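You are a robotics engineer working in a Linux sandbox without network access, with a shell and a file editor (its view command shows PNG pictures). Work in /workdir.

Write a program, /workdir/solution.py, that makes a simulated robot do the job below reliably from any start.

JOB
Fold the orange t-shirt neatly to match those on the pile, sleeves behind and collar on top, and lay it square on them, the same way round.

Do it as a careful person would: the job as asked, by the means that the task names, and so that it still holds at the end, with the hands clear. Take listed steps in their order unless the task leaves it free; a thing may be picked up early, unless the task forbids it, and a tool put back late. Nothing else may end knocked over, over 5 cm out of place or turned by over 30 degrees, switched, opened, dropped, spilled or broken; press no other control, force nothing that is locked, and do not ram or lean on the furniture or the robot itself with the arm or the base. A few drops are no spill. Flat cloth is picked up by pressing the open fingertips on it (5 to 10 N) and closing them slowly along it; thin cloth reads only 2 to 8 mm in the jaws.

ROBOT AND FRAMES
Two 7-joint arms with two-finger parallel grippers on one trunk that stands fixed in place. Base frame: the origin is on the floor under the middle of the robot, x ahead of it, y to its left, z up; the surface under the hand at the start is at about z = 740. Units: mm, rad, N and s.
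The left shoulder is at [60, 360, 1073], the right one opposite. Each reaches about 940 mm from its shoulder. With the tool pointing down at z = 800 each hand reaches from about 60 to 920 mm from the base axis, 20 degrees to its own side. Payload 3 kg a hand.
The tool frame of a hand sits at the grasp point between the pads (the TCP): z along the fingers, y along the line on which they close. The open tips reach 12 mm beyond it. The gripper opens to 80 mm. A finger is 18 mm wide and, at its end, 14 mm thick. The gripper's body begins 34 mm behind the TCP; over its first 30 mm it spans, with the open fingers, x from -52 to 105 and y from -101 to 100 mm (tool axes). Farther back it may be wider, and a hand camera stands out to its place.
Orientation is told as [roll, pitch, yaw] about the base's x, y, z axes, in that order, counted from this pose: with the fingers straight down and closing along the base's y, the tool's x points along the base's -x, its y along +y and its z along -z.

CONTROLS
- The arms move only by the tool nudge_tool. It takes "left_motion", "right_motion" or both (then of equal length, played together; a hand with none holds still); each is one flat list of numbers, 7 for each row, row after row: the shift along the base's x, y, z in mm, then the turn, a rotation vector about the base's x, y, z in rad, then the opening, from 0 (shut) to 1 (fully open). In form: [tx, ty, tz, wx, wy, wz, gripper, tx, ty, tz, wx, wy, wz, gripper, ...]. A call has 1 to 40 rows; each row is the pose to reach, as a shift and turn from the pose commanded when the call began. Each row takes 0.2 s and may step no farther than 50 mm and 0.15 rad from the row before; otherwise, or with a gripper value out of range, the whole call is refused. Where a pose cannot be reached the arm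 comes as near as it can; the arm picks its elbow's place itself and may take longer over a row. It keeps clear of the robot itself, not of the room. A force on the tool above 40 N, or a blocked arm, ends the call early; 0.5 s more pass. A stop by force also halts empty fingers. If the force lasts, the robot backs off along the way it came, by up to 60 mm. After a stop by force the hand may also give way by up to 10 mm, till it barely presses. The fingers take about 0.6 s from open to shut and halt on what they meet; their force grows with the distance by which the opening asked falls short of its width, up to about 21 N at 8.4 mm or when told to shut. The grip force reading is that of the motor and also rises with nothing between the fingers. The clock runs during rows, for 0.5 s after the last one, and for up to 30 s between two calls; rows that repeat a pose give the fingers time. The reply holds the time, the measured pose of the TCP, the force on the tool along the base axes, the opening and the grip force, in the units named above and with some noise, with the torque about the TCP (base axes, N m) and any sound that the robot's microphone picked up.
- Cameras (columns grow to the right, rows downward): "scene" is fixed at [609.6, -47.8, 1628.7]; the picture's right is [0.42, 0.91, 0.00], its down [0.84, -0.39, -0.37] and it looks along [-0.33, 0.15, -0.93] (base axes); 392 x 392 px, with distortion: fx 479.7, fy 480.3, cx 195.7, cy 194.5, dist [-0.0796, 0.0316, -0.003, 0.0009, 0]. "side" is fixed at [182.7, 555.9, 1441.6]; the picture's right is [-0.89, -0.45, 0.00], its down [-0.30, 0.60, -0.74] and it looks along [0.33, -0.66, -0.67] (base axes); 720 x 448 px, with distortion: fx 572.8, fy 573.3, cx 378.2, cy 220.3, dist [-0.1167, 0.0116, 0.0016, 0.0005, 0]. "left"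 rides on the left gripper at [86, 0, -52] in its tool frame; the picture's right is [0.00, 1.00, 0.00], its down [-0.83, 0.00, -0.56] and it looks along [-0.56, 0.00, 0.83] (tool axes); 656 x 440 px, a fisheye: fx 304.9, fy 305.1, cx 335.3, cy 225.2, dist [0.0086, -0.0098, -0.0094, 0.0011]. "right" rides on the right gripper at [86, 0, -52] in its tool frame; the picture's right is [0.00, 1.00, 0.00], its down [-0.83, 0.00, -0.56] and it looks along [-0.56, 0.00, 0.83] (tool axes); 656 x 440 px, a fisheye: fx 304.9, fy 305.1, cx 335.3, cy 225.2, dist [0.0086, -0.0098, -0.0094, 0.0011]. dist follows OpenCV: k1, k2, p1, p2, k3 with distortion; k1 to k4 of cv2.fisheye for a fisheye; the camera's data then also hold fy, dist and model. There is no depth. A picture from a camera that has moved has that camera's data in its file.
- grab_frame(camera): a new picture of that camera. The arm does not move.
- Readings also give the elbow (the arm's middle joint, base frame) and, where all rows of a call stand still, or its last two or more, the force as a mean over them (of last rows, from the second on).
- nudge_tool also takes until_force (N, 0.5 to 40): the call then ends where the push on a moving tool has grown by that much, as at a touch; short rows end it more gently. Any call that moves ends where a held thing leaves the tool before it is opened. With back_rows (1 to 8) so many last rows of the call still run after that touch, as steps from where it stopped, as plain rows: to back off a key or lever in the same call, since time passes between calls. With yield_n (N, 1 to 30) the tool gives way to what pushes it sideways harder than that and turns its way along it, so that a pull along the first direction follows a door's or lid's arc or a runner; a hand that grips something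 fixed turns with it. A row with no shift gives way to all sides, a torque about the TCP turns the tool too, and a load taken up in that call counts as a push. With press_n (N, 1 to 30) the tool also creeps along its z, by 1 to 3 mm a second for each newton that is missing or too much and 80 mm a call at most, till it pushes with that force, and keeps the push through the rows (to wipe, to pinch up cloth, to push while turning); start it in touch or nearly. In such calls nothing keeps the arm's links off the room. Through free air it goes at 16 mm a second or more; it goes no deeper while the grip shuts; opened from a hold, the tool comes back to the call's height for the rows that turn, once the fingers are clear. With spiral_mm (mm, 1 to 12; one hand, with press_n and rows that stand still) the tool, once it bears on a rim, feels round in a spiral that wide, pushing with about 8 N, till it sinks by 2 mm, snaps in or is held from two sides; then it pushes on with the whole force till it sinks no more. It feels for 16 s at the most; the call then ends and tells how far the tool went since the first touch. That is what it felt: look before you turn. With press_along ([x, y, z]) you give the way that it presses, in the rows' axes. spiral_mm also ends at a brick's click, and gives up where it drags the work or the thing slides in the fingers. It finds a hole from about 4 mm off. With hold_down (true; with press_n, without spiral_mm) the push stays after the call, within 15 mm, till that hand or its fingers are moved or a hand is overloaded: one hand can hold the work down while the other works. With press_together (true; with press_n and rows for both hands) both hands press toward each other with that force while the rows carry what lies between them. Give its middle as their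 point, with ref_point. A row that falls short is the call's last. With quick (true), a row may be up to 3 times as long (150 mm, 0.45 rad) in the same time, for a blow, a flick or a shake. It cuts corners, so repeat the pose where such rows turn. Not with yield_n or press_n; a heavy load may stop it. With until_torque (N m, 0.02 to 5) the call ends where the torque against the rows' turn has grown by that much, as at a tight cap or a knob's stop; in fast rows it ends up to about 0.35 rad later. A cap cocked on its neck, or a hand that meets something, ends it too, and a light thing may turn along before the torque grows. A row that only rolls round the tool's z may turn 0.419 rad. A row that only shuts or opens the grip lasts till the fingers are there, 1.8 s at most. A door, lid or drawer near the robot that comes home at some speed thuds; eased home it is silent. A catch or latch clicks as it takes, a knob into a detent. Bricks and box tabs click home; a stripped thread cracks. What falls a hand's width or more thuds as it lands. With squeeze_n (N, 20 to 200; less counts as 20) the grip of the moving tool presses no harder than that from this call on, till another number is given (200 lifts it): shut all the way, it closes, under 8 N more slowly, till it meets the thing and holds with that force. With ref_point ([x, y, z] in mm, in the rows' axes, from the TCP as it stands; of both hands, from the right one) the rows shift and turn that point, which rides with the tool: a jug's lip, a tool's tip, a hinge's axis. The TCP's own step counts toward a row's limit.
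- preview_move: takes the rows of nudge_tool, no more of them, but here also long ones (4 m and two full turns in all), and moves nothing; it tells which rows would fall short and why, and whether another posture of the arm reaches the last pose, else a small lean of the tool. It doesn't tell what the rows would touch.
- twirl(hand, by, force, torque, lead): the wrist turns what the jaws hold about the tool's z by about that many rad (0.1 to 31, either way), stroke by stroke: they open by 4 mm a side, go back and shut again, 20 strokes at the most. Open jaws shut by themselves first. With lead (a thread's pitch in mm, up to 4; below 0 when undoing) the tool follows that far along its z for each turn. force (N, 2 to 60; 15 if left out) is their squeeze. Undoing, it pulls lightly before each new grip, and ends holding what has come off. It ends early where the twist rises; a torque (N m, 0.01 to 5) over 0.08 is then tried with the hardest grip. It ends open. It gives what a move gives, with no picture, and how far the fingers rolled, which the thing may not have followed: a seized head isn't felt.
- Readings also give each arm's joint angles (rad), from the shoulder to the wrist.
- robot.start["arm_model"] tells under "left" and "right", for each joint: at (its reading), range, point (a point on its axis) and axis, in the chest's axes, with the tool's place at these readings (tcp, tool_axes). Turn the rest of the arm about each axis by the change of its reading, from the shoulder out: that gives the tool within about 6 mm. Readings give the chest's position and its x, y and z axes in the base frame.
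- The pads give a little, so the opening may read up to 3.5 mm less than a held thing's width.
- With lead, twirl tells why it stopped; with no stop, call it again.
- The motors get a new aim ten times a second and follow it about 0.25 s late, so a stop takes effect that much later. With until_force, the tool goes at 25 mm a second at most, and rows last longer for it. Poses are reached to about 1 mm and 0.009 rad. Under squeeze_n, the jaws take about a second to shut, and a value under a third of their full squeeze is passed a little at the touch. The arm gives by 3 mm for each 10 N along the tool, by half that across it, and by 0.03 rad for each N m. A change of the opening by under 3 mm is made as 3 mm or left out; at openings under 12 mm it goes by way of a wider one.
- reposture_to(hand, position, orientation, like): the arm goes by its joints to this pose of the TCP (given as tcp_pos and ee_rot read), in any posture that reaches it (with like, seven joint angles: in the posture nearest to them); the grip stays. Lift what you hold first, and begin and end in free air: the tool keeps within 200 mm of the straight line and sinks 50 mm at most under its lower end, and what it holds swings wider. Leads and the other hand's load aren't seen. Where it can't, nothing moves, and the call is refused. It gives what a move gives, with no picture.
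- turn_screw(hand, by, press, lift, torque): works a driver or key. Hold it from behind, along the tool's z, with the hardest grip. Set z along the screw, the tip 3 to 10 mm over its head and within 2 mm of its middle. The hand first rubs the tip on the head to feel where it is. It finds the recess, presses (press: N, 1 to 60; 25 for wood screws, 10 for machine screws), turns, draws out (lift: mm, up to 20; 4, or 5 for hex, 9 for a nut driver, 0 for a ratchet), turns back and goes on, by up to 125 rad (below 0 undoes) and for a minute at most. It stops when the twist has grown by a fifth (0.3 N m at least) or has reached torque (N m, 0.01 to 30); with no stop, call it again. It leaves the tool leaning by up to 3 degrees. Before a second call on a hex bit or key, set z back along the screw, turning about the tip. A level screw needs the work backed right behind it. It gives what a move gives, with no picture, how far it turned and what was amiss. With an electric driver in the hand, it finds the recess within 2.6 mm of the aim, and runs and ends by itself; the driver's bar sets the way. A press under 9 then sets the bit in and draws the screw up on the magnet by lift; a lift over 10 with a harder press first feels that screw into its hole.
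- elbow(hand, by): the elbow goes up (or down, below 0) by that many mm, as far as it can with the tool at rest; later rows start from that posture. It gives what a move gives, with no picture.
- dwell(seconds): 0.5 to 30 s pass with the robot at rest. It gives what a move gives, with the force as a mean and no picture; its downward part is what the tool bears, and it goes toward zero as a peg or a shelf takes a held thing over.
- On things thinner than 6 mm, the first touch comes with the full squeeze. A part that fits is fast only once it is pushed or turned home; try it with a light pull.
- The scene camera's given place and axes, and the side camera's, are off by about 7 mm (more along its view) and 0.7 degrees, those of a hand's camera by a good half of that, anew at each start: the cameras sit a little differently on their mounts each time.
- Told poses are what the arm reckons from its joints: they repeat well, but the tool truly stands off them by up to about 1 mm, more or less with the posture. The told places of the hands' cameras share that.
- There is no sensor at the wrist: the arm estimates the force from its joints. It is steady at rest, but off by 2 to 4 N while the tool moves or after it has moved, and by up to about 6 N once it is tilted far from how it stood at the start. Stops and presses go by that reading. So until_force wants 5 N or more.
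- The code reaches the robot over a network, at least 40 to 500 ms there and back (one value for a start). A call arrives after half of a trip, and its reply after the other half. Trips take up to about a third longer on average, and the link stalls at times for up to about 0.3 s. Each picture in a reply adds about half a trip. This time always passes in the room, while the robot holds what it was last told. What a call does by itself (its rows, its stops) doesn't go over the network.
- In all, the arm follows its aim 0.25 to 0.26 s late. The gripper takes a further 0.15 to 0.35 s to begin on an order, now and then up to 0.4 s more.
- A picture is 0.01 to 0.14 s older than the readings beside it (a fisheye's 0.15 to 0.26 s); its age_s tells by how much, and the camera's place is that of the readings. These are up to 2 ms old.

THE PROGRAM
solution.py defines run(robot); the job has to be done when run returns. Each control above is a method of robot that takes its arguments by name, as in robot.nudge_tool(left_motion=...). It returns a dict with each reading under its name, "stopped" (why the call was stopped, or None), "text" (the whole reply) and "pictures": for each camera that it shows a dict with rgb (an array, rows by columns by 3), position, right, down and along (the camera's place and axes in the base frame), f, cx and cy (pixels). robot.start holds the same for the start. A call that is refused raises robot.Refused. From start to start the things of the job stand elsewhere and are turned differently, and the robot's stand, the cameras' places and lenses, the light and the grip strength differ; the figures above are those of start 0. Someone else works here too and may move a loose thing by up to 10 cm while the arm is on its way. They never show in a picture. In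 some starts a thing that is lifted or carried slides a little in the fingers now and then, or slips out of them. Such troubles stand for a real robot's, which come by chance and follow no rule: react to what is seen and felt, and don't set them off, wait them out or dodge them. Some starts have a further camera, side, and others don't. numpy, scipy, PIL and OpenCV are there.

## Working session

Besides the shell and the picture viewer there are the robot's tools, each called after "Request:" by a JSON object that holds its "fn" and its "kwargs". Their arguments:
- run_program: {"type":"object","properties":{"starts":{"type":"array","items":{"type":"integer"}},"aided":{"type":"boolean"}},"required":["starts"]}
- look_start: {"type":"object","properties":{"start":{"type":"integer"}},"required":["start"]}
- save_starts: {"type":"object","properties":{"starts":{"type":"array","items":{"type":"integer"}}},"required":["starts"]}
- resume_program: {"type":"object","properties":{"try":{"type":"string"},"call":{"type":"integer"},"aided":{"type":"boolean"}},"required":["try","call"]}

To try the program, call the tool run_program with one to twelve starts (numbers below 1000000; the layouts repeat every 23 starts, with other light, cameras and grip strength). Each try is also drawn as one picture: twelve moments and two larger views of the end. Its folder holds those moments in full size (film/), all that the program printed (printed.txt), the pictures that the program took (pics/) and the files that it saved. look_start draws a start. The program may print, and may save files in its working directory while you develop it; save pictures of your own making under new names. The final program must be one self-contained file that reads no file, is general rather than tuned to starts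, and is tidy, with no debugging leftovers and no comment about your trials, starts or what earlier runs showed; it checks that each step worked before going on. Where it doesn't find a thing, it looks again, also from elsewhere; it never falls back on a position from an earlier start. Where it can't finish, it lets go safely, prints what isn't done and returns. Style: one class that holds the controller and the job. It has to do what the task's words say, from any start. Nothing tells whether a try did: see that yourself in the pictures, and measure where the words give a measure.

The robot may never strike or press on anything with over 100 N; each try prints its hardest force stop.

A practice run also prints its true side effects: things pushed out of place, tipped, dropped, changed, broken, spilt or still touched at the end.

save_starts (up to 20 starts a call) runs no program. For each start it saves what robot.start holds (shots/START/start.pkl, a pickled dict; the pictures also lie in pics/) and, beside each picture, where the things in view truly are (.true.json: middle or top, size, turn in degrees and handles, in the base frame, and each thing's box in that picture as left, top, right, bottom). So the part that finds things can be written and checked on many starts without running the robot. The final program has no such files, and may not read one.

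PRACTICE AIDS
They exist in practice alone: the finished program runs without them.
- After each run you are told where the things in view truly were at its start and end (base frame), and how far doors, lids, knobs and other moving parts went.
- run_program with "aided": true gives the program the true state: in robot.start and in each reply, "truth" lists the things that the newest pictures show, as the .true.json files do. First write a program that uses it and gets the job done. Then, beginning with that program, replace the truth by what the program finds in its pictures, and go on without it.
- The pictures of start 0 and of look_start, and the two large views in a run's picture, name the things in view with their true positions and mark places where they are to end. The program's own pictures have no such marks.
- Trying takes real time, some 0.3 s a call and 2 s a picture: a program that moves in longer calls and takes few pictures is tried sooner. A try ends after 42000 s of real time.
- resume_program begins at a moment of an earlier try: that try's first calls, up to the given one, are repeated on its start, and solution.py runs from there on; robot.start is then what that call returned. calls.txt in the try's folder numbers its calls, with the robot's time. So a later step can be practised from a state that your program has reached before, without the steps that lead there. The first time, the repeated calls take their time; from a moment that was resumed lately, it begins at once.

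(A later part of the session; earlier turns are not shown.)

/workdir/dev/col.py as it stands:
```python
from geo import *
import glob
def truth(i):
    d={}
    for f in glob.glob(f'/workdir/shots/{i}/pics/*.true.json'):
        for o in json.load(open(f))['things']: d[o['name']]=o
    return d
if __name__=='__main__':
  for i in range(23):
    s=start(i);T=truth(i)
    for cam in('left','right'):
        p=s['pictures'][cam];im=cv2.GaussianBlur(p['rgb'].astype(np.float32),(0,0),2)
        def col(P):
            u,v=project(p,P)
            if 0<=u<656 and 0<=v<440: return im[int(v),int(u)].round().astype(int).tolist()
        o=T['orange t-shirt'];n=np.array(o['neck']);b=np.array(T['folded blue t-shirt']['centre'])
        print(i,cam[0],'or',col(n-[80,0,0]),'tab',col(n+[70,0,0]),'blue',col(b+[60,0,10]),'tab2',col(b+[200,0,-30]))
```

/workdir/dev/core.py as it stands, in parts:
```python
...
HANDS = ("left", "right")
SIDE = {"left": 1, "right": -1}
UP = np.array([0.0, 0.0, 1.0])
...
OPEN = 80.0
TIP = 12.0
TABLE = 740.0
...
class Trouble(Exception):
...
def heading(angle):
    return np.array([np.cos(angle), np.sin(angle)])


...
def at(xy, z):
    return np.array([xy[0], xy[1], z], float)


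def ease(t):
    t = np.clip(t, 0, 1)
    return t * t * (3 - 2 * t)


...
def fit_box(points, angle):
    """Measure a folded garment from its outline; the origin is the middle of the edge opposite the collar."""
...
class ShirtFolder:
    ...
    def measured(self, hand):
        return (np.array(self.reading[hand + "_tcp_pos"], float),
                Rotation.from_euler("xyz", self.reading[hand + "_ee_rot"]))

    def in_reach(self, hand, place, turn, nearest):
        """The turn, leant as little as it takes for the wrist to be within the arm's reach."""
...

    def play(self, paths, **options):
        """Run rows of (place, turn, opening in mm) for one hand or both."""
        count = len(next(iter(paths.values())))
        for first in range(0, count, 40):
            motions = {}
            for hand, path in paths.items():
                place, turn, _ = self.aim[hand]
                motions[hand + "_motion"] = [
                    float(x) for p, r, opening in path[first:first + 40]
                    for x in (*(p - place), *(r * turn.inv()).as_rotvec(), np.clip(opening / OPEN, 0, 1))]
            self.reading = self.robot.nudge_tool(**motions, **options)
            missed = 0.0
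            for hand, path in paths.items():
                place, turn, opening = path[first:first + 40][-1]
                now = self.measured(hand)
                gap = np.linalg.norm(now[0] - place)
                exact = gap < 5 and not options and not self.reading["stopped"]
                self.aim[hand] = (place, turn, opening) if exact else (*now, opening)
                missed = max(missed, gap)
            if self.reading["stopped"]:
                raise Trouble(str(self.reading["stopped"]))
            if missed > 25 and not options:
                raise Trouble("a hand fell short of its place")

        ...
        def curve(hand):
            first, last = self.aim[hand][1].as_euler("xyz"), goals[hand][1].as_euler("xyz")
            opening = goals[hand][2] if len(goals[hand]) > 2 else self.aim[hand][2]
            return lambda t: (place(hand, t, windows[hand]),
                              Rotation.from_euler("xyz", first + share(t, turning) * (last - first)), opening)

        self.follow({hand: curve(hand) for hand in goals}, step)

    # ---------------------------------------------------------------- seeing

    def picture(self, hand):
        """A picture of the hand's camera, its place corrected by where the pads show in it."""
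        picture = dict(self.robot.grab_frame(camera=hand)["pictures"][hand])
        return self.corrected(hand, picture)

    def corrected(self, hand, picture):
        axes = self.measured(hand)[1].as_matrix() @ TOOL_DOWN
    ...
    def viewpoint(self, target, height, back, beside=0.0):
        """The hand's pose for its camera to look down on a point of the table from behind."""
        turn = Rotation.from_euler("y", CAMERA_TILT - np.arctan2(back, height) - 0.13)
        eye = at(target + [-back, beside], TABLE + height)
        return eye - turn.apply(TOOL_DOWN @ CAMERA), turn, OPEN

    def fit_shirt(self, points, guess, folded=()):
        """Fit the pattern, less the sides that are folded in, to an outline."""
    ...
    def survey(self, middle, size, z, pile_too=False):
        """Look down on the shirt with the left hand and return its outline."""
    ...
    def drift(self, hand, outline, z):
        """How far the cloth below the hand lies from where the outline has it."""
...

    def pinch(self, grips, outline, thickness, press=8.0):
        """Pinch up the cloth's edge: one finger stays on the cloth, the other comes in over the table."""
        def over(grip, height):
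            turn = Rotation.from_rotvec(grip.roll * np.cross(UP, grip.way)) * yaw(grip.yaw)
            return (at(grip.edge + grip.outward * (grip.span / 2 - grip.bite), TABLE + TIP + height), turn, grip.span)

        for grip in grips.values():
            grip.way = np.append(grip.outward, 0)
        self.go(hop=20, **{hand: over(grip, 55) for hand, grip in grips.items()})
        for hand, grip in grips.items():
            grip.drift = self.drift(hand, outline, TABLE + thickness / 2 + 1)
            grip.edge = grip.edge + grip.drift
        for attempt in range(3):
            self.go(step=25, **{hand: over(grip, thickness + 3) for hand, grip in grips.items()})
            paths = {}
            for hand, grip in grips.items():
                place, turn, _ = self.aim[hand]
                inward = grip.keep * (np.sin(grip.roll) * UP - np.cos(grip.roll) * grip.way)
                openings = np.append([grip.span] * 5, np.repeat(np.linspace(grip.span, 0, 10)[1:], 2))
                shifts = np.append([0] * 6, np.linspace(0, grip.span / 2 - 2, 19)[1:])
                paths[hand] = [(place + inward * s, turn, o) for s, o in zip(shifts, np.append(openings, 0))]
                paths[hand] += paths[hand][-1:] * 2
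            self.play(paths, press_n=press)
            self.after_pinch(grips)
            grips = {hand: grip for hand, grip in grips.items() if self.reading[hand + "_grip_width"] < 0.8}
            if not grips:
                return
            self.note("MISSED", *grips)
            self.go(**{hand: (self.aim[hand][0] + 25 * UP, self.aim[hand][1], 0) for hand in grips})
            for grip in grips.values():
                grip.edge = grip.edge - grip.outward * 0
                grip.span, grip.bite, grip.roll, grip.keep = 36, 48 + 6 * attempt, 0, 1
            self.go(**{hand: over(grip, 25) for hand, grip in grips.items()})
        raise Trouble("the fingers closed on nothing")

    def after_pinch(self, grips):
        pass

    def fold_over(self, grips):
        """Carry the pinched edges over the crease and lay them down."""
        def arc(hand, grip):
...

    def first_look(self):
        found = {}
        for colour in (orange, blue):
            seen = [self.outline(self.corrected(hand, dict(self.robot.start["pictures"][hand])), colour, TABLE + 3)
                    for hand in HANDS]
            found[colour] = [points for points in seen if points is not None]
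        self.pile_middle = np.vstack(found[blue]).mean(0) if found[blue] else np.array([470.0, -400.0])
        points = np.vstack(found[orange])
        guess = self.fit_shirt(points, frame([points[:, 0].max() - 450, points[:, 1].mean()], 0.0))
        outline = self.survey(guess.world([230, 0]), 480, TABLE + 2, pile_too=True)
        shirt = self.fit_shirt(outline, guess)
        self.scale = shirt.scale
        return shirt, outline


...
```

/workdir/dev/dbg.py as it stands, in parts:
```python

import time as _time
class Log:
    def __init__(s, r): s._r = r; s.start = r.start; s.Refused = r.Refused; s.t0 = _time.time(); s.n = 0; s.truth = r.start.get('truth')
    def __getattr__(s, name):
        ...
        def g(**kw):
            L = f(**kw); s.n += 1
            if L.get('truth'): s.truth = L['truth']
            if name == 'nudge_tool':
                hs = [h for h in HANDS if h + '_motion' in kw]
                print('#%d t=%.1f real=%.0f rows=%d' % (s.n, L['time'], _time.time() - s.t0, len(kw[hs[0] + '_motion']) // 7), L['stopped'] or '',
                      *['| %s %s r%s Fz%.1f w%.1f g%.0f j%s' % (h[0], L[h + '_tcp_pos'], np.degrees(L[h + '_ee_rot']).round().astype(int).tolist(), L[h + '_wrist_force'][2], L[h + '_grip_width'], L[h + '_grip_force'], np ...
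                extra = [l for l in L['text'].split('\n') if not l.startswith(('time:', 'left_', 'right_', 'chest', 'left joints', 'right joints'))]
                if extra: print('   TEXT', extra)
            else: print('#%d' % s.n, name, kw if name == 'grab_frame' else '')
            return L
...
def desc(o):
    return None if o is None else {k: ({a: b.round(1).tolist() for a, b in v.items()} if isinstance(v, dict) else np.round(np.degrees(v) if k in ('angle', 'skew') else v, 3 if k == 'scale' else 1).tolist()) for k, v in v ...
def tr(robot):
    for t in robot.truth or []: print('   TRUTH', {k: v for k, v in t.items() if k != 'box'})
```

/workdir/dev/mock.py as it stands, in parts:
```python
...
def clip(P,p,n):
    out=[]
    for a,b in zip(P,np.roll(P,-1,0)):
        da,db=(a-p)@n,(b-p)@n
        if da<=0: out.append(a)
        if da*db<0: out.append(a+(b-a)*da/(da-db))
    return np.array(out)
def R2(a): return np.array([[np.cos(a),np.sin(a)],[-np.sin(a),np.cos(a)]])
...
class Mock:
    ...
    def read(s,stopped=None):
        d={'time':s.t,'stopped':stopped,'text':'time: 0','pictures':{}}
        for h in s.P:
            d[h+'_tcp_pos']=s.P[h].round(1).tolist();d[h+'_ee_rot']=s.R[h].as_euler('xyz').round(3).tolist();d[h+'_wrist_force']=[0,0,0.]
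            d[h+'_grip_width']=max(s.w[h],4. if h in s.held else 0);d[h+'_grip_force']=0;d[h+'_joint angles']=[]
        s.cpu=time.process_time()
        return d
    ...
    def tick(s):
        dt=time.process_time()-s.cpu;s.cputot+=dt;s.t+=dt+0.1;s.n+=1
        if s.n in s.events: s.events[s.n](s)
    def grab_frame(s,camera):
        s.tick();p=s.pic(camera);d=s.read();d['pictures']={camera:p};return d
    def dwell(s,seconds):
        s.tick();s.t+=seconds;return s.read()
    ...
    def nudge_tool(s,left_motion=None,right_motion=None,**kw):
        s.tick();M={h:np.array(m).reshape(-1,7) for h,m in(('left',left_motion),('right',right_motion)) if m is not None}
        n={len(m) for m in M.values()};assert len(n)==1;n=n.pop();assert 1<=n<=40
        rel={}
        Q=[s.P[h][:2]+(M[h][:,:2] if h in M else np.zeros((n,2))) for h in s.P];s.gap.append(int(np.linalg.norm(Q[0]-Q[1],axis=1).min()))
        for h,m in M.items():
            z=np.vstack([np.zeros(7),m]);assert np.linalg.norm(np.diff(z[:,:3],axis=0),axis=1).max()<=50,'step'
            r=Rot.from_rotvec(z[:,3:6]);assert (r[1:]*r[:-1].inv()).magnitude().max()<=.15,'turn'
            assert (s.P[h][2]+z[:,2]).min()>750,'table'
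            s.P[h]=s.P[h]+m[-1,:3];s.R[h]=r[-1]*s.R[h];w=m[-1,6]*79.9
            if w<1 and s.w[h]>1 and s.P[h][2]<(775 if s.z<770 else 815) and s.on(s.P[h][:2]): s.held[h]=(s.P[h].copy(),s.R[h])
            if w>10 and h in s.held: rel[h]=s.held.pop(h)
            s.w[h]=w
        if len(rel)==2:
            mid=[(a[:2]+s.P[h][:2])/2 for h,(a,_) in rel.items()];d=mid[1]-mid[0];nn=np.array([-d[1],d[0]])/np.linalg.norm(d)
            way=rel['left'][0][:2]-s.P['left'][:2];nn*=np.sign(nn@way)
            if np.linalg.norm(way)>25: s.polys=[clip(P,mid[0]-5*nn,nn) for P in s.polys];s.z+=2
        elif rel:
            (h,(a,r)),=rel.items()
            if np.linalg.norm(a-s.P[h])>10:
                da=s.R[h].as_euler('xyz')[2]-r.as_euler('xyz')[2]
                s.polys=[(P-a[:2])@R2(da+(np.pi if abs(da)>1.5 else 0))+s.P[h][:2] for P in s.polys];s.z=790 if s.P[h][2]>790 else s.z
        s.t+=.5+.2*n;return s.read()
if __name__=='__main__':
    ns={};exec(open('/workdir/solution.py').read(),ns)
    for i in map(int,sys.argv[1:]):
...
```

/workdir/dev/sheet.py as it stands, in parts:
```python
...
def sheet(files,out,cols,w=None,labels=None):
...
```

View /tmp/a.png

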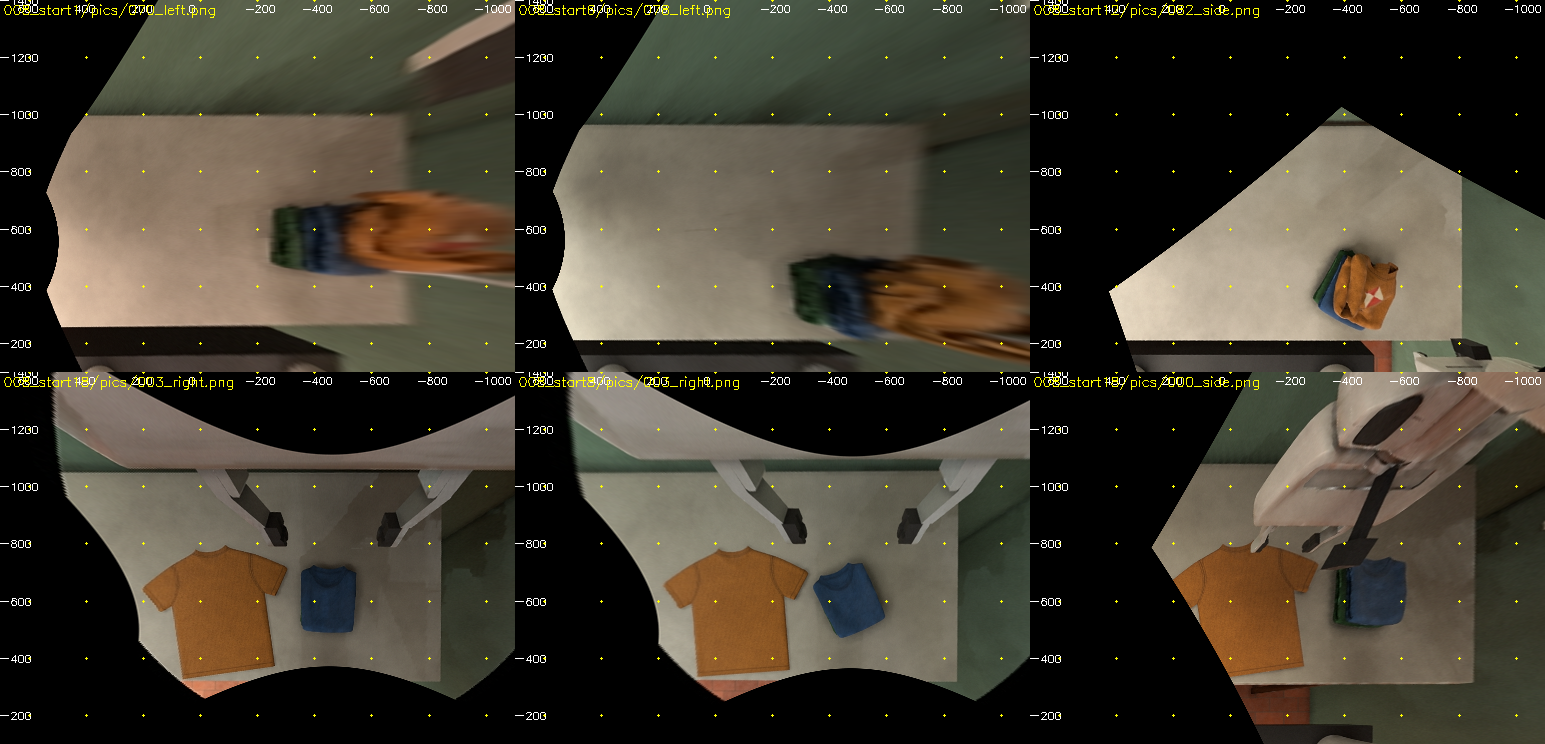

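```bash
cd /workdir && cp dev/core.py dev/core_r1.py && python3 - <<'E'
s=open('dev/core.py').read()
a=s.index('    def play(self'); b=s.index('    # ---------------------------------------------------------------- seeing')
s=s[:a]+'''    def rows(self, paths):
        motions = {}
        for hand, path in paths.items():
            place, turn, _ = self.aim[hand]
            motions[hand + "_motion"] = [
                float(x) for p, r, opening in path
                for x in (*(p - place), *(r * turn.inv()).as_rotvec(), np.clip(opening / OPEN, 0, 1))]
        return motions

    def reachable(self, paths):
        count = len(next(iter(paths.values())))
        picks = np.linspace(0, count - 1, min(count, 40)).round().astype(int)
        reply = self.robot.preview_move(**self.rows({hand: [path[k] for k in picks] for hand, path in paths.items()}))
        return "short" not in reply["text"]

    def play(self, paths, **options):
        """Run rows of (place, turn, opening in mm) for one hand or both."""
        for first in range(0, len(next(iter(paths.values()))), 40):
            part = {hand: path[first:first + 40] for hand, path in paths.items()}
            self.reading = self.robot.nudge_tool(**self.rows(part), **options)
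            missed = 0.0
            for hand, path in part.items():
                place, turn, opening = path[-1]
                now = self.measured(hand)
                gap = np.linalg.norm(now[0] - place)
                exact = gap < 5 and not options and not self.reading["stopped"]
                self.aim[hand] = (place, turn, opening) if exact else (*now, opening)
                missed = max(missed, gap)
            if self.reading["stopped"]:
                raise Trouble(str(self.reading["stopped"]))
            if missed > 25 and not options:
                raise Trouble("a hand fell short of its place")

    def sample(self, curves, step, nearest=222.0):
        """Rows along curves, t in 0..1 -> (place, turn, opening), no longer than the step."""
        count = 2
        while count < 200:
            paths, longest = {}, 0.0
            for hand, curve in curves.items():
                times = np.linspace(0, 1, count + 1)
                path = [(p, self.in_reach(hand, p, r, nearest), opening) for p, r, opening in map(curve, times)]
                carried = (self.aim[hand][1] * path[0][1].inv()).as_rotvec()
                paths[hand] = [(p, Rotation.from_rotvec(carried * max(0, 1 - 2 * t)) * r, opening)
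                               for t, (p, r, opening) in zip(times, path)][1:]
                for (p0, r0, _), (p1, r1, _) in zip([self.aim[hand]] + paths[hand], paths[hand]):
                    longest = max(longest, np.linalg.norm(p1 - p0) / step, (r1 * r0.inv()).magnitude() / 0.14)
            if longest <= 1:
                return paths
            count = max(count + 1, int(count * min(longest, 3)))
        raise Trouble("no smooth path")

    def follow(self, curves, step=45.0, nearest=222.0):
        self.play(self.sample(curves, step, nearest))

    def go(self, step=48.0, hop=0.0, **goals):
        """Move hands to (place, turn[, opening]); two hands take turns where they would pass closely."""
        def share(t, window):
            s = np.clip((t - window[0]) / (window[1] - window[0]), 0, 1)
            return s + 0.48 * s * s * (1 - s)

        def place(hand, t, window, low=False):
            start, s = self.aim[hand][0], share(t, window)
            way = goals[hand][0] - start
            if not low:
                return start + s * way + hop * np.sin(np.pi * s) * UP
            level, climb = ((0.2, 1), (0, 0.5)) if way[2] < 0 else ((0, 0.8), (0.5, 1))
            return start + way * [share(s, level), share(s, level), share(s, climb)] + hop * np.sin(np.pi * s) * UP

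        def gaps(windows):
            return [np.linalg.norm((place("left", t, windows["left"]) - place("right", t, windows["right"]))[:2])
                    for t in np.linspace(0, 1, 15)]

        def curve(hand, window, low):
            first, last = self.aim[hand][1].as_euler("xyz"), goals[hand][1].as_euler("xyz")
            opening = goals[hand][2] if len(goals[hand]) > 2 else self.aim[hand][2]
            return lambda t: (place(hand, t, window, low),
                              Rotation.from_euler("xyz", first + share(t, turning) * (last - first)), opening)

        orders, turning = [dict.fromkeys(HANDS, (0, 1))], (0, 1)
        if len(goals) == 1:
            return self.follow({hand: curve(hand, (0, 1), False) for hand in goals}, step)
        apart = gaps(orders[0])
        orders += [{"left": (0, 0.6), "right": (0.35, 1)}, {"left": (0.35, 1), "right": (0, 0.6)}]
        if min(apart) < min(270, apart[0] - 10, apart[-1] - 10):
            orders.sort(key=lambda windows: -min(gaps(windows)))
        if min(apart[0], apart[-1]) < 230 < max(apart[0], apart[-1]):
            turning = (0, 0.75) if apart[-1] < apart[0] else (0.25, 1)
        plans = [(windows, low) for windows in orders for low in (False, True)]
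        for windows, low in plans + plans[:1]:
            paths = self.sample({hand: curve(hand, windows[hand], low) for hand in goals}, step)
            if self.reachable(paths):
                break
        self.play(paths)

'''+s[b:]
a=s.index('    def pinch(self, grips'); b=s.index('    def first_look')
s=s[:a]+'''    def pinch(self, grips, outline, thickness, press=8.0):
        """Pinch up the cloth's edge: one finger stays on the cloth, the other comes in over the table."""
        def over(grip, height):
            turn = Rotation.from_rotvec(grip.roll * np.cross(UP, grip.way)) * grip.splay * yaw(grip.yaw)
            tips = at(grip.edge + grip.outward * (grip.span / 2 - grip.bite), TABLE + height)
            return tips + TIP * turn.apply(UP), turn, grip.span

        for grip in grips.values():
            grip.way = np.append(grip.outward, 0)
        self.go(hop=20, **{hand: over(grip, 55) for hand, grip in grips.items()})
        for hand, grip in grips.items():
            grip.drift = self.drift(hand, outline, TABLE + thickness / 2 + 1)
            grip.edge = grip.edge + grip.drift
        for attempt in range(3):
            self.go(step=25, **{hand: over(grip, thickness + 3) for hand, grip in grips.items()})
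            paths = {}
            for hand, grip in grips.items():
                place, turn, _ = self.aim[hand]
                inward = np.sin(grip.roll) * UP - np.cos(grip.roll) * grip.way
                openings = np.append([grip.span] * 5, np.repeat(np.linspace(grip.span, 0, 10)[1:], 2))
                shifts = np.append([0] * 6, np.linspace(0, grip.span / 2 - 2, 19)[1:])
                paths[hand] = [(place + inward * s, turn, o) for s, o in zip(shifts, np.append(openings, 0))]
                paths[hand] += paths[hand][-1:] * 2
            for _ in range(4):
                try:
                    self.play(paths, press_n=press)
                    break
                except Trouble as trouble:
                    if "left the tool" not in str(trouble):
                        raise
                    for hand in paths:
                        width = self.reading[hand + "_grip_width"]
                        paths[hand] = [(*self.aim[hand][:2], max(0, width - 4 * k)) for k in range(1, 5)]
                        paths[hand].append((*self.aim[hand][:2], 0))
            self.after_pinch(grips)
            grips = {hand: grip for hand, grip in grips.items() if self.reading[hand + "_grip_width"] < 0.8}
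            if not grips:
                return
            self.note("MISSED", *grips)
            self.go(**{hand: (self.aim[hand][0] + 25 * UP, self.aim[hand][1], 0) for hand in grips})
            for grip in grips.values():
                grip.span, grip.bite, grip.roll = 36, 42 + 6 * attempt, 0
            self.go(**{hand: over(grip, 25) for hand, grip in grips.items()})
        raise Trouble("the fingers closed on nothing")

    def after_pinch(self, grips):
        pass

    def fold_over(self, grips, rise=0.36):
        """Carry the pinched edges over the crease and lay them down."""
        def arc(hand, grip):
            start, turn, _ = self.aim[hand]
            end = at(grip.goal + grip.drift, TABLE + TIP + grip.landing)
            height = rise * np.linalg.norm(end - start)
            axis = np.cross(np.append(grip.onward, 0), UP)

            def curve(t):
                s = (1 - np.cos(np.pi * t)) / 2
                lean = Rotation.from_rotvec(-axis * grip.lean * ease(2 * s - 1))
                return (start + s * (end - start) + height * np.sin(np.pi * t) ** 1.3 * UP,
                        lean * grip.splay * yaw(grip.yaw + s * (grip.end_yaw - grip.yaw)), 0.0)
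            return curve

        self.follow({hand: arc(hand, grip) for hand, grip in grips.items()}, step=30)
        self.after_pinch(grips)
        self.let_go({hand: grip.onward for hand, grip in grips.items()})

    def let_go(self, onward):
        """Open the fingers and stroke the edge that stood between them down."""
        self.play({hand: [(*self.aim[hand][:2], 26.0)] for hand in onward})

        def stroke(hand):
            start, turn, opening = self.aim[hand]
            return lambda t: (start + at(onward[hand] * 45 * min(1, 1.5 * t), 55 * max(0, 2 * t - 1) ** 2), turn, opening)

        self.follow({hand: stroke(hand) for hand in onward}, step=30)

    # ---------------------------------------------------------------- the job

    def fold_side(self, shirt, outline, side, crease, how):
        hem_corner, _, cuff_low, cuff_tip = shirt.half[:4]
        along = (cuff_tip - cuff_low) / np.linalg.norm(cuff_tip - cuff_low)
        slant = np.arctan2(along[1], along[0])
        spots = {"right" if side > 0 else "left": (hem_corner + [22, 0], 0.0, 14),
                 "left" if side > 0 else "right": (cuff_tip - 28 * along, slant, 14 if not shirt.creases else 20)}
        grips = {}
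        for hand, (edge, slant, landing) in spots.items():
            outward = np.array([-np.sin(slant), np.cos(slant)])
            grips[hand] = SimpleNamespace(
                edge=shirt.world(edge * [1, side]), outward=shirt.world(outward * [1, side]) - shirt.origin,
                yaw=shirt.angle + side * slant, end_yaw=shirt.angle - side * slant, landing=landing, splay=yaw(0),
                onward=shirt.world([outward[0], -side * outward[1]]) - shirt.origin, spot=(edge, outward), **how)
        self.pinch(grips, outline, 3)
        for grip in grips.values():
            held = grip.spot[0] - grip.bite * grip.spot[1]
            line = np.interp(held[0], [0, shirt.half[-1, 0]], crease)
            grip.goal = shirt.world([held[0], side * (2 * line - held[1] + 12)])
        self.fold_over(grips)

    def end_grips(self, box, end, how, inset=15):
        """Grips for both hands at the corners of an end of a box: 1 its far end, -1 its near end."""
        u, v = box.local(box.outline).T
        grips = {}
        for hand, side in SIDE.items():
            half = (box.width + end * box.taper * 0.8) / 2
            across = side * max(half - inset, 68)
            near = (np.abs(v - across) < 5) & (end * (u - box.length / 2) > 0)
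            along = end * np.median(end * u[near])
            splay = Rotation.from_rotvec(-side * np.append(box.u, 0) * np.clip((82 - abs(across)) / 150, 0, 0.12))
            grips[hand] = SimpleNamespace(
                edge=box.world([along, across]), outward=end * box.u, along=along, across=across, splay=splay,
                yaw=box.angle - side * np.pi / 2, end_yaw=box.angle - side * np.pi / 2, onward=-end * box.u, **how)
        return grips

    def fold_hem(self, strip, how):
        crease = strip.length - self.pile.length - 8
        grips = self.end_grips(strip, -1, how)
        self.pinch(grips, strip.outline, 6)
        for grip in grips.values():
            grip.goal = strip.world([2 * crease - grip.bite - grip.along - 14, grip.across])
        pull = -strip.u * max(0.0, strip.world([strip.length, 0])[0] - 735)
        if np.linalg.norm(pull) > 5:
            self.go(step=18, **{hand: (self.aim[hand][0] + at(pull, 6), self.aim[hand][1]) for hand in grips})
            for grip in grips.values():
                grip.goal = grip.goal + pull
        self.fold_over(grips)
        return strip.world([crease + self.pile.length / 2, 0]) + pull

    def fold_collar(self, strip, how, rise):
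        crease = strip.length - self.pile.length - 10
        grips = self.end_grips(strip, 1, how)
        self.pinch(grips, strip.outline, 6)
        push = strip.u * np.clip(345 - strip.origin[0], 0, max(0, 790 - strip.world([strip.length, 0])[0]))
        if np.linalg.norm(push) > 5:
            self.go(step=18, **{hand: (self.aim[hand][0] + at(push, 6), self.aim[hand][1]) for hand in grips})
        else:
            push = 0 * push
        for grip in grips.values():
            grip.goal = strip.world([2 * crease - (grip.along - grip.bite) + 14, grip.across]) + push
        self.fold_over(grips, rise)
        return strip.world([crease - self.pile.length / 2, 0]) + push

    def turn_over(self, bundle, how):
        grips = self.end_grips(bundle, -1, how, inset=20)
        self.pinch(grips, bundle.outline, 14)
        hang = bundle.length - how["bite"]
        starts = {hand: self.aim[hand][0] for hand in grips}
        back = 410 - np.mean([p[0] for p in starts.values()])
        knots = np.array([[0, 0], [10, 0.55 * hang], [back / 2, hang + 35], [back, hang + 35], [back + 35, hang - 15],
                          [back + 120, hang - 75], [back + hang + 10, 40], [back + hang + 35, how["landing"] - 6]])
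        run = np.append(0, np.cumsum(np.linalg.norm(np.diff(knots, axis=0), axis=1)))

        def curve(hand, grip):
            def pose(t):
                u, z = (np.interp(t * run[-1], run, knots[:, k]) for k in (0, 1))
                lean = Rotation.from_rotvec(np.append(bundle.v, 0) * grip.lean * ease(3 * t - 2))
                return starts[hand] + at(bundle.u * u, z), lean * grip.splay * yaw(grip.yaw), 0.0
            return pose

        self.follow({hand: curve(hand, grip) for hand, grip in grips.items()}, step=28)
        self.after_pinch(grips)
        self.play({hand: [(*self.aim[hand][:2], 46.0)] for hand in grips})
        self.go(**{hand: (self.aim[hand][0] + 80 * UP, self.aim[hand][1]) for hand in grips})
        return np.mean([self.aim[hand][0][:2] for hand in grips], axis=0) - 85 * bundle.u

    def tow(self, bundle, how, lift, trail):
        """Pull the bundle by its fold round behind the pile and up onto it."""
        grip = SimpleNamespace(edge=bundle.origin, outward=-bundle.u, yaw=bundle.angle - np.pi / 2, splay=yaw(0), **how)
        self.pinch({"right": grip}, bundle.outline, 12)
        pile, start = self.pile, self.aim["right"][0]
        first, last = bundle.angle - np.pi, pile.angle - np.pi
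        self.go(step=22, right=(start + (lift - 6) * UP, yaw(grip.yaw)))
        start = self.aim["right"][0]
        rear = start[:2] - trail * heading(first)
        behind = pile.world([pile.length + 95, 0])
        knots = np.array([rear, rear + 0.55 * max(behind[0] - rear[0], 150) * heading(first),
                          pile.world([pile.length + 150, 260]), pile.world([pile.length + 150, 30]), behind])
        t = np.linspace(0, 1, 80)[:, None]
        track = sum(c * t ** k * (1 - t) ** (4 - k) * knot for k, (c, knot) in enumerate(zip((1, 4, 6, 4, 1), knots)))
        way = np.diff(track, axis=0)
        angles = np.unwrap(np.concatenate([[first], np.arctan2(way[:, 1], way[:, 0]), [last]]))
        angles = np.append(angles[:-1], np.linspace(angles[-2], last, 10))
        track = np.vstack([track, [behind] * 10])
        poses = np.column_stack([track + trail * heading(angles).T, np.full(len(angles), start[2]), angles])
        self.run_poses(poses)
        self.after_tow()
        top = self.pile_top + TIP
        self.run_poses(np.array([[*self.aim["right"][0], last]] + [
            [*pile.world([u, 0]), z, last] for u, z in
            ((pile.length - 70, max(start[2], top + 70)), (grip.bite + 40, top + 45), (grip.bite - 14, top + 14))]), 182)

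    def after_tow(self):
        pass

    def run_poses(self, poses, nearest=222):
        run = np.append(0, np.cumsum(np.linalg.norm(np.diff(poses * [1, 1, 1, 100], axis=0), axis=1) + 1e-6))

        def curve(t):
            pose = [np.interp(t * run[-1], run, column) for column in poses.T]
            return np.array(pose[:3]), yaw(pose[3] + np.pi / 2), 0.0

        self.follow({"right": curve}, step=28, nearest=nearest)

    def release(self):
        start, turn, _ = self.aim["right"]
        self.play({"right": [(start, turn, 50.0)]})
        self.follow({"right": lambda t: (start + 90 * t * UP, turn, 50.0)}, step=30, nearest=0)

'''+s[b:]
open('dev/core.py','w').write(s)

s=open('dev/dbg.py').read()
s=s.replace("import time as _time\n","import time as _time, traceback as _tb\n_LOG = open('log.txt', 'w', buffering=1)\ndef log(*a): print(*a, file=_LOG)\n").replace("print('#","log('#").replace("print('   T","log('   T")
s=s.replace("            else: log('#%d' % s.n, name,","            elif name == 'preview_move': log('#%d' % s.n, 'preview', L['text'][:200].replace('\\n', ' '))\n            else: log('#%d' % s.n, name,")
open('dev/dbg.py','w').write(s)

s=open('dev/mock.py').read()
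s=s.replace("    def dwell(","    def preview_move(s,**kw):\n        assert all(len(m)<=280 for m in kw.values());s.tick();return {'text':'every row is in reach'}\n    def dwell(")
s=s.replace("if np.linalg.norm(way)>25: s.polys=[clip(P,mid[0]-5*nn,nn) for P in s.polys];s.z+=2","if np.linalg.norm(way)>25: s.polys=[clip(P,mid[0]-5*nn,nn) for P in s.polys];s.z+=2")
s=s.replace("(P-a[:2])@R2(da+(np.pi if abs(da)>1.5 else 0))","(P-a[:2])@R2(da)")
s=s.replace("        rel={}\n","        rel={};s.trace=getattr(s,'trace',[])+[(h,s.P[h]+r[:3]) for h,m in M.items() for r in m if h in s.held]\n")
open('dev/mock.py','w').write(s)
E
grep -n "in reach\|fall short" -r runs/004_start0/printed.txt runs/005_start0/printed.txt | cut -c1-250 | head -5
cat > dev/e5.py <<'E'

class Job(ShirtFolder):
    def note(s, *w): log('  ', *w)
    def after_pinch(s, grips):
        if s.snap:
            for h in grips: s.robot.grab_frame(camera=h)
    def after_tow(s):
        for c in ('left', 'right'): s.robot.grab_frame(camera=c)
        tr(s.robot)

def run(robot):
    try: run2(Log(robot))
    except Exception as e:
        log(_tb.format_exc()); print('FAILED', repr(e)[:150])

def run2(robot):
    j = Job(robot); j.snap = False
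    K = [484.0, 537.0, 551.5, 512.6, 612.0, 580.5, 657.6, 509.3, 563.0, 418.4, 543.8, 506.3]  # 0 1 3 11 8 12 17 18 19 22 6 21
    V = int(np.argmin(np.abs(np.array(K) - robot.start['left_tcp_pos'][0])))
    d = np.radians
    def H(span, bite, roll, **k): return dict(span=span, bite=bite, roll=float(d(roll)), **k)
    A = H(34, 26, 4, lean=d(12) if V % 2 else 0)
    C = V in (2, 3, 4, 5, 6, 7, 8)
    lift, trail = [(110, 100), (80, 115), (140, 80)][V % 3]
    log('variant', V, C, lift)
    shirt, outline = j.first_look(); log(desc(shirt), desc(j.pile), j.mount_errors); tr(robot)
    w = j.pile.width + 6
    j.fold_side(shirt, outline, 1, [w / 2, w / 2], A)
    outline = j.survey(shirt.world([225, -30]), 480, TABLE + 5)
    shirt = j.fit_shirt(outline, shirt, (1,)); log(desc(shirt)); tr(robot)
    j.fold_side(shirt, outline, -1, (w - shirt.creases[1] + w / 2) / 2, A)
    strip = fit_box(j.survey(shirt.world([225, 0]), 460, TABLE + 6), shirt.angle); log(desc(strip)); tr(robot)
    j.snap = True
    if C:
        how = {2: H(38, 30, 8, lean=d(25), landing=26), 3: H(34, 26, 8, lean=d(10), landing=20), 4: H(38, 30, 5, lean=d(30), landing=26), 5: H(30, 22, 10, lean=d(20), landing=22),
               6: H(38, 30, 8, lean=d(0), landing=18), 7: H(34, 26, 8, lean=d(30), landing=26), 8: H(42, 34, 8, lean=d(25), landing=24)}[V]
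        mid = j.fold_collar(strip, how, [0.22, 0.36, 0.45][V % 3])
    else:
        how = {0: H(34, 26, 8, lean=d(30), landing=28), 1: H(30, 22, 10, lean=d(30), landing=28), 9: H(34, 26, 8, lean=d(15), landing=20), 10: H(28, 20, 12, lean=d(25), landing=24), 11: H(34, 26, 5, lean=d(25), landing=24)}[V]
        mid = j.fold_hem(strip, how)
        bundle = fit_box(j.survey(mid, 260, TABLE + 10), strip.angle); log(desc(bundle)); tr(robot)
        mid = j.turn_over(bundle, H(50, 42, 10, lean=d(20), landing=26))
    bundle = fit_box(j.survey(mid, 260, TABLE + 10, pile_too=True), strip.angle + np.pi); log(desc(bundle), desc(j.pile)); tr(robot)
    j.go(left=(at([480, bundle.origin[1] + 380], 1000), yaw(d(-90)) * Rotation.from_euler('y', -0.4)))
    j.tow(bundle, [H(50, 42, 8), H(42, 34, 10)][V % 2], lift, trail)
    for c in ('left', 'right'): robot.grab_frame(camera=c)
    j.release()
    j.go(right=j.viewpoint(j.pile_middle, 380, 50), hop=30)
    p = j.picture('right'); robot.grab_frame(camera='left'); tr(robot)
    done = fit_box(j.outline(p, orange, j.pile_top + 12), j.pile.angle); log(desc(done), j.pile.local(done.origin))
E
cat dev/core.py dev/dbg.py dev/e5.py > solution.py && cd /tmp && for s in 3 18 12 0; do python3 /workdir/dev/mock.py $s 2>&1 | cut -c1-200;  grep -v "TRUTH\|grab\|preview" log.txt | sed 's/j\[[^]]*\]//g' | tail -22 | cut -c1-200 | grep -v drift| tail -12; done
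```

```text
runs/004_start0/printed.txt:1:hem (268, 116) 60 -> left hand would fall short: row 1, 2, 3, 4 (row 1: joint 4 at its end (1 is at the shoulder); short by 41.0 mm and 0.227 rad; another posture of the arm reaches the last pose) 3.5
runs/004_start0/printed.txt:2:hem (268, 116) 72 -> left hand would fall short: row 1, 2, 3, 4 (row 1: joint 4 at its end (1 is at the shoulder); short by 41.0 mm and 0.227 rad; another posture of the arm reaches the last pose) 2.0
runs/004_start0/printed.txt:3:hem (268, 116) 85 -> left hand would fall short: row 1, 2, 3, 4 (row 1: joint 4 at its end (1 is at the shoulder); short by 41.0 mm and 0.227 rad; another posture of the arm reaches the last pose) 1.8
runs/004_start0/printed.txt:4:hem (338, -87) 60 -> left hand would fall short: row 5 (row 5: joint 1, 2 at its end (1 is at the shoulder); short by 69.0 mm and 0.0 rad; another posture of the arm reaches the last pose) 2.1
runs/004_start0/printed.txt:5:hem (338, -87) 72 -> left hand would fall short: row 5 (row 5: the arm would meet the other arm; short by 52.0 mm and 0.0 rad; another posture of the arm reaches the last pose) 1.6
== start 3 time 109.1 cpu 2.0 calls 69 [393, 291, 307, 307, 304, 315, 291, 249, 280, 313, 317, 314, 324, 300, 216, 172, 166, 166, 166, 166, 166, 166, 181, 499, 386, 383, 383, 384, 391, 860, 807, 807, 
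#51 t=76.6 real=3 rows=15  | l [480.0, 378.3, 1000.0] r[0, -23, -90] Fz0.0 w79.9 g0 
#52 t=80.2 real=3 rows=15  | r [534.2, -3.9, 806.9] r[8, 0, 99] Fz0.0 w49.9 g0 
#54 t=81.3 real=3 rows=2  | r [535.5, -1.4, 766.9] r[8, 0, 99] Fz0.0 w49.9 g0 
#55 t=87.2 real=3 rows=26  | r [513.0, -4.8, 770.1] r[8, 0, 99] Fz0.0 w4.0 g0 
#57 t=89.5 real=3 rows=8  | r [513.0, -4.8, 904.1] r[0, 0, 99] Fz0.0 w4.0 g0 
#58 t=98.1 real=3 rows=40  | r [694.3, -533.1, 904.1] r[0, 0, -33] Fz0.0 w4.0 g0 
#59 t=100.5 real=3 rows=9  | r [638.4, -467.7, 904.1] r[0, 0, -101] Fz0.0 w4.0 g0 
#62 t=103.1 real=3 rows=9  | r [429.7, -427.2, 808.0] r[0, 0, -101] Fz0.0 w4.0 g0 
#65 t=104.1 real=3 rows=1  | r [429.7, -427.2, 808.0] r[0, 0, -101] Fz0.0 w49.9 g0 
#66 t=105.3 real=3 rows=3  | r [429.7, -427.2, 898.0] r[0, 0, -101] Fz0.0 w49.9 g0 
#67 t=108.9 real=3 rows=15  | r [527.3, -443.4, 1042.4] r[0, 19, 0] Fz0.0 w79.9 g0 
{'origin': [393.8, -417.4], 'angle': -10.8, 'length': 227.9, 'width': 193.9, 'taper': -2.9, 'skew': -0.0, 'collar': 2.7, 'jut': 1.0} [-9.12069872  2.84544969]
== start 18 time 106.1 cpu 2.3 calls 67 [430, 269, 310, 310, 309, 321, 297, 251, 280, 313, 315, 313, 324, 299, 217, 172, 170, 170, 170, 170, 170, 183, 472, 385, 387, 387, 388, 392, 799, 761, 761, 761,
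#49 t=75.8 real=3 rows=15  | l [480.0, 321.2, 1000.0] r[0, -23, -90] Fz0.0 w79.9 g0 
#50 t=79.4 real=3 rows=15  | r [538.0, -60.2, 806.8] r[10, 0, 98] Fz0.0 w41.9 g0 
#52 t=80.5 real=3 rows=2  | r [539.3, -62.3, 766.8] r[10, 0, 98] Fz0.0 w41.9 g0 
#53 t=86.3 real=3 rows=26  | r [520.8, -64.8, 770.1] r[10, 0, 98] Fz0.0 w4.0 g0 
#55 t=87.8 real=3 rows=4  | r [520.8, -64.8, 844.1] r[0, 0, 98] Fz0.0 w4.0 g0 
#56 t=96.5 real=3 rows=40  | r [714.2, -508.5, 844.1] r[0, 0, -61] Fz0.0 w4.0 g0 
#57 t=97.9 real=3 rows=4  | r [699.7, -447.8, 844.1] r[0, 0, -92] Fz0.0 w4.0 g0 
#60 t=100.3 real=3 rows=8  | r [509.4, -440.0, 808.0] r[0, 0, -92] Fz0.0 w4.0 g0 
#63 t=101.3 real=3 rows=1  | r [509.4, -440.0, 808.0] r[0, 0, -92] Fz0.0 w49.9 g0 
#64 t=102.5 real=3 rows=3  | r [509.4, -440.0, 898.0] r[0, 0, -92] Fz0.0 w49.9 g0 
#65 t=105.9 real=3 rows=14  | r [618.9, -443.9, 1042.5] r[0, 19, 0] Fz0.0 w79.9 g0 
{'origin': [480.5, -440.3], 'angle': -2.4, 'length': 207.8, 'width': 201.7, 'taper': 0.7, 'skew': 0.5, 'collar': -19.3, 'jut': 1.4} [-8.85453619 -1.39546001]
== start 12 time 110.2 cpu 1.9 calls 69 [480, 277, 305, 305, 303, 315, 290, 233, 282, 315, 320, 317, 327, 303, 239, 177, 169, 169, 169, 169, 169, 169, 184, 477, 381, 379, 378, 378, 389, 858, 765, 765,
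#51 t=76.8 real=2 rows=15  | l [480.0, 392.0, 1000.0] r[0, -23, -90] Fz0.0 w79.9 g0 
#52 t=80.3 real=2 rows=14  | r [509.5, 12.0, 806.8] r[10, 0, 90] Fz0.0 w41.9 g0 
#54 t=81.4 real=2 rows=2  | r [511.0, 13.5, 766.8] r[10, 0, 90] Fz0.0 w41.9 g0 
#55 t=87.2 real=2 rows=26  | r [492.3, 13.5, 770.1] r[10, 0, 90] Fz0.0 w4.0 g0 
#57 t=89.5 real=2 rows=8  | r [492.3, 13.5, 904.1] r[0, 0, 90] Fz0.0 w4.0 g0 
#58 t=98.1 real=2 rows=40  | r [562.4, -547.3, 904.1] r[0, 0, -43] Fz0.0 w4.0 g0 
#59 t=100.7 real=2 rows=10  | r [517.5, -465.2, 904.1] r[0, 0, -119] Fz0.0 w4.0 g0 
#62 t=103.5 real=2 rows=10  | r [322.3, -357.0, 808.0] r[0, 0, -119] Fz0.0 w4.0 g0 
#65 t=104.5 real=3 rows=1  | r [322.3, -357.0, 808.0] r[0, 0, -119] Fz0.0 w49.9 g0 
#66 t=105.7 real=3 rows=3  | r [322.3, -357.0, 898.0] r[0, 0, -119] Fz0.0 w49.9 g0 
#67 t=110.0 real=3 rows=18  | r [418.9, -402.7, 1042.5] r[0, 19, 0] Fz0.0 w79.9 g0 
{'origin': [298.3, -342.0], 'angle': -28.9, 'length': 245.7, 'width': 198.2, 'taper': -4.0, 'skew': 0.1, 'collar': 14.9, 'jut': 0.8} [-8.29473612  1.4816409 ]
== start 0 time 125.4 cpu 2.1 calls 84 [462, 271, 313, 316, 314, 325, 301, 233, 281, 308, 308, 307, 319, 294, 238, 171, 172, 174, 174, 174, 174, 183, 158, 162, 164, 164, 164, 164, 183, 512, 434, 435, 
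{'origin': [707.9, 104.1], 'angle': 178.1, 'length': 126.4, 'width': 197.9, 'taper': 0.9, 'skew': -0.1, 'collar': 17.6, 'jut': 8.0} {'origin': [357.8, -379.8], 'angle': 21.0, 'length': 228.7, 'width':
#67 t=98.1 real=3 rows=15  | l [480.0, 484.1, 1000.0] r[0, -23, -90] Fz0.0 w79.9 g0 
#68 t=101.5 real=3 rows=14  | r [692.5, 104.6, 806.9] r[2, -5, 88] Fz0.0 w49.9 g0 
#70 t=102.7 real=3 rows=2  | r [691.8, 102.3, 766.9] r[1, -5, 88] Fz0.0 w49.9 g0 
#71 t=108.5 real=3 rows=26  | r [669.0, 103.0, 770.1] r[1, -5, 88] Fz0.0 w4.0 g0 
#73 t=110.4 real=3 rows=6  | r [669.0, 103.0, 874.1] r[0, 0, 88] Fz0.0 w4.0 g0 
#74 t=117.8 real=3 rows=34  | r [566.6, -299.5, 874.1] r[0, 0, -69] Fz0.0 w4.0 g0 
#77 t=120.2 real=3 rows=8  | r [383.9, -369.7, 808.0] r[0, 0, -69] Fz0.0 w4.0 g0 
#80 t=121.2 real=3 rows=1  | r [383.9, -369.7, 808.0] r[0, 0, -69] Fz0.0 w49.9 g0 
#81 t=122.4 real=3 rows=3  | r [383.9, -369.7, 898.0] r[0, 0, -69] Fz0.0 w49.9 g0 
#82 t=125.2 real=3 rows=11  | r [478.8, -338.7, 1042.4] r[0, 19, 0] Fz0.0 w79.9 g0 
{'origin': [348.6, -385.7], 'angle': 21.3, 'length': 125.1, 'width': 195.2, 'taper': 0.1, 'skew': 0.2, 'collar': -8.5, 'jut': 8.9} [-10.69625299  -2.22926702]
```

```bash
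cd /tmp && cat > /tmp/p.py <<'E'
import sys; sys.path.insert(0,'/workdir/dev')
from mock import *; from sheet import sheet
ns={};exec(open('/workdir/solution.py').read(),ns)
ims=[]
for i in (3,11,8,12,18,19):
    m=Mock(i);ns['run'](m);im=np.full((450,500,3),255,np.uint8)
    f=lambda p:(int((300-p[1])/2),int((1050-p[0])/2))
    cv2.polylines(im,[np.array([f(p) for p in m.pile[1][0]])],True,(255,0,0))
    for h,p in m.trace[-75:]: cv2.circle(im,f(p),2,(0,0,255) if h=='right' else (0,160,0),-1)
    for x in range(200,1001,100): cv2.putText(im,str(x),f((x,300)),0,.35,(0,0,0))
    ims.append(im)
sheet(ims,'/tmp/a.png',3)
E
python3 /tmp/p.py
```

```text
(no output)
```

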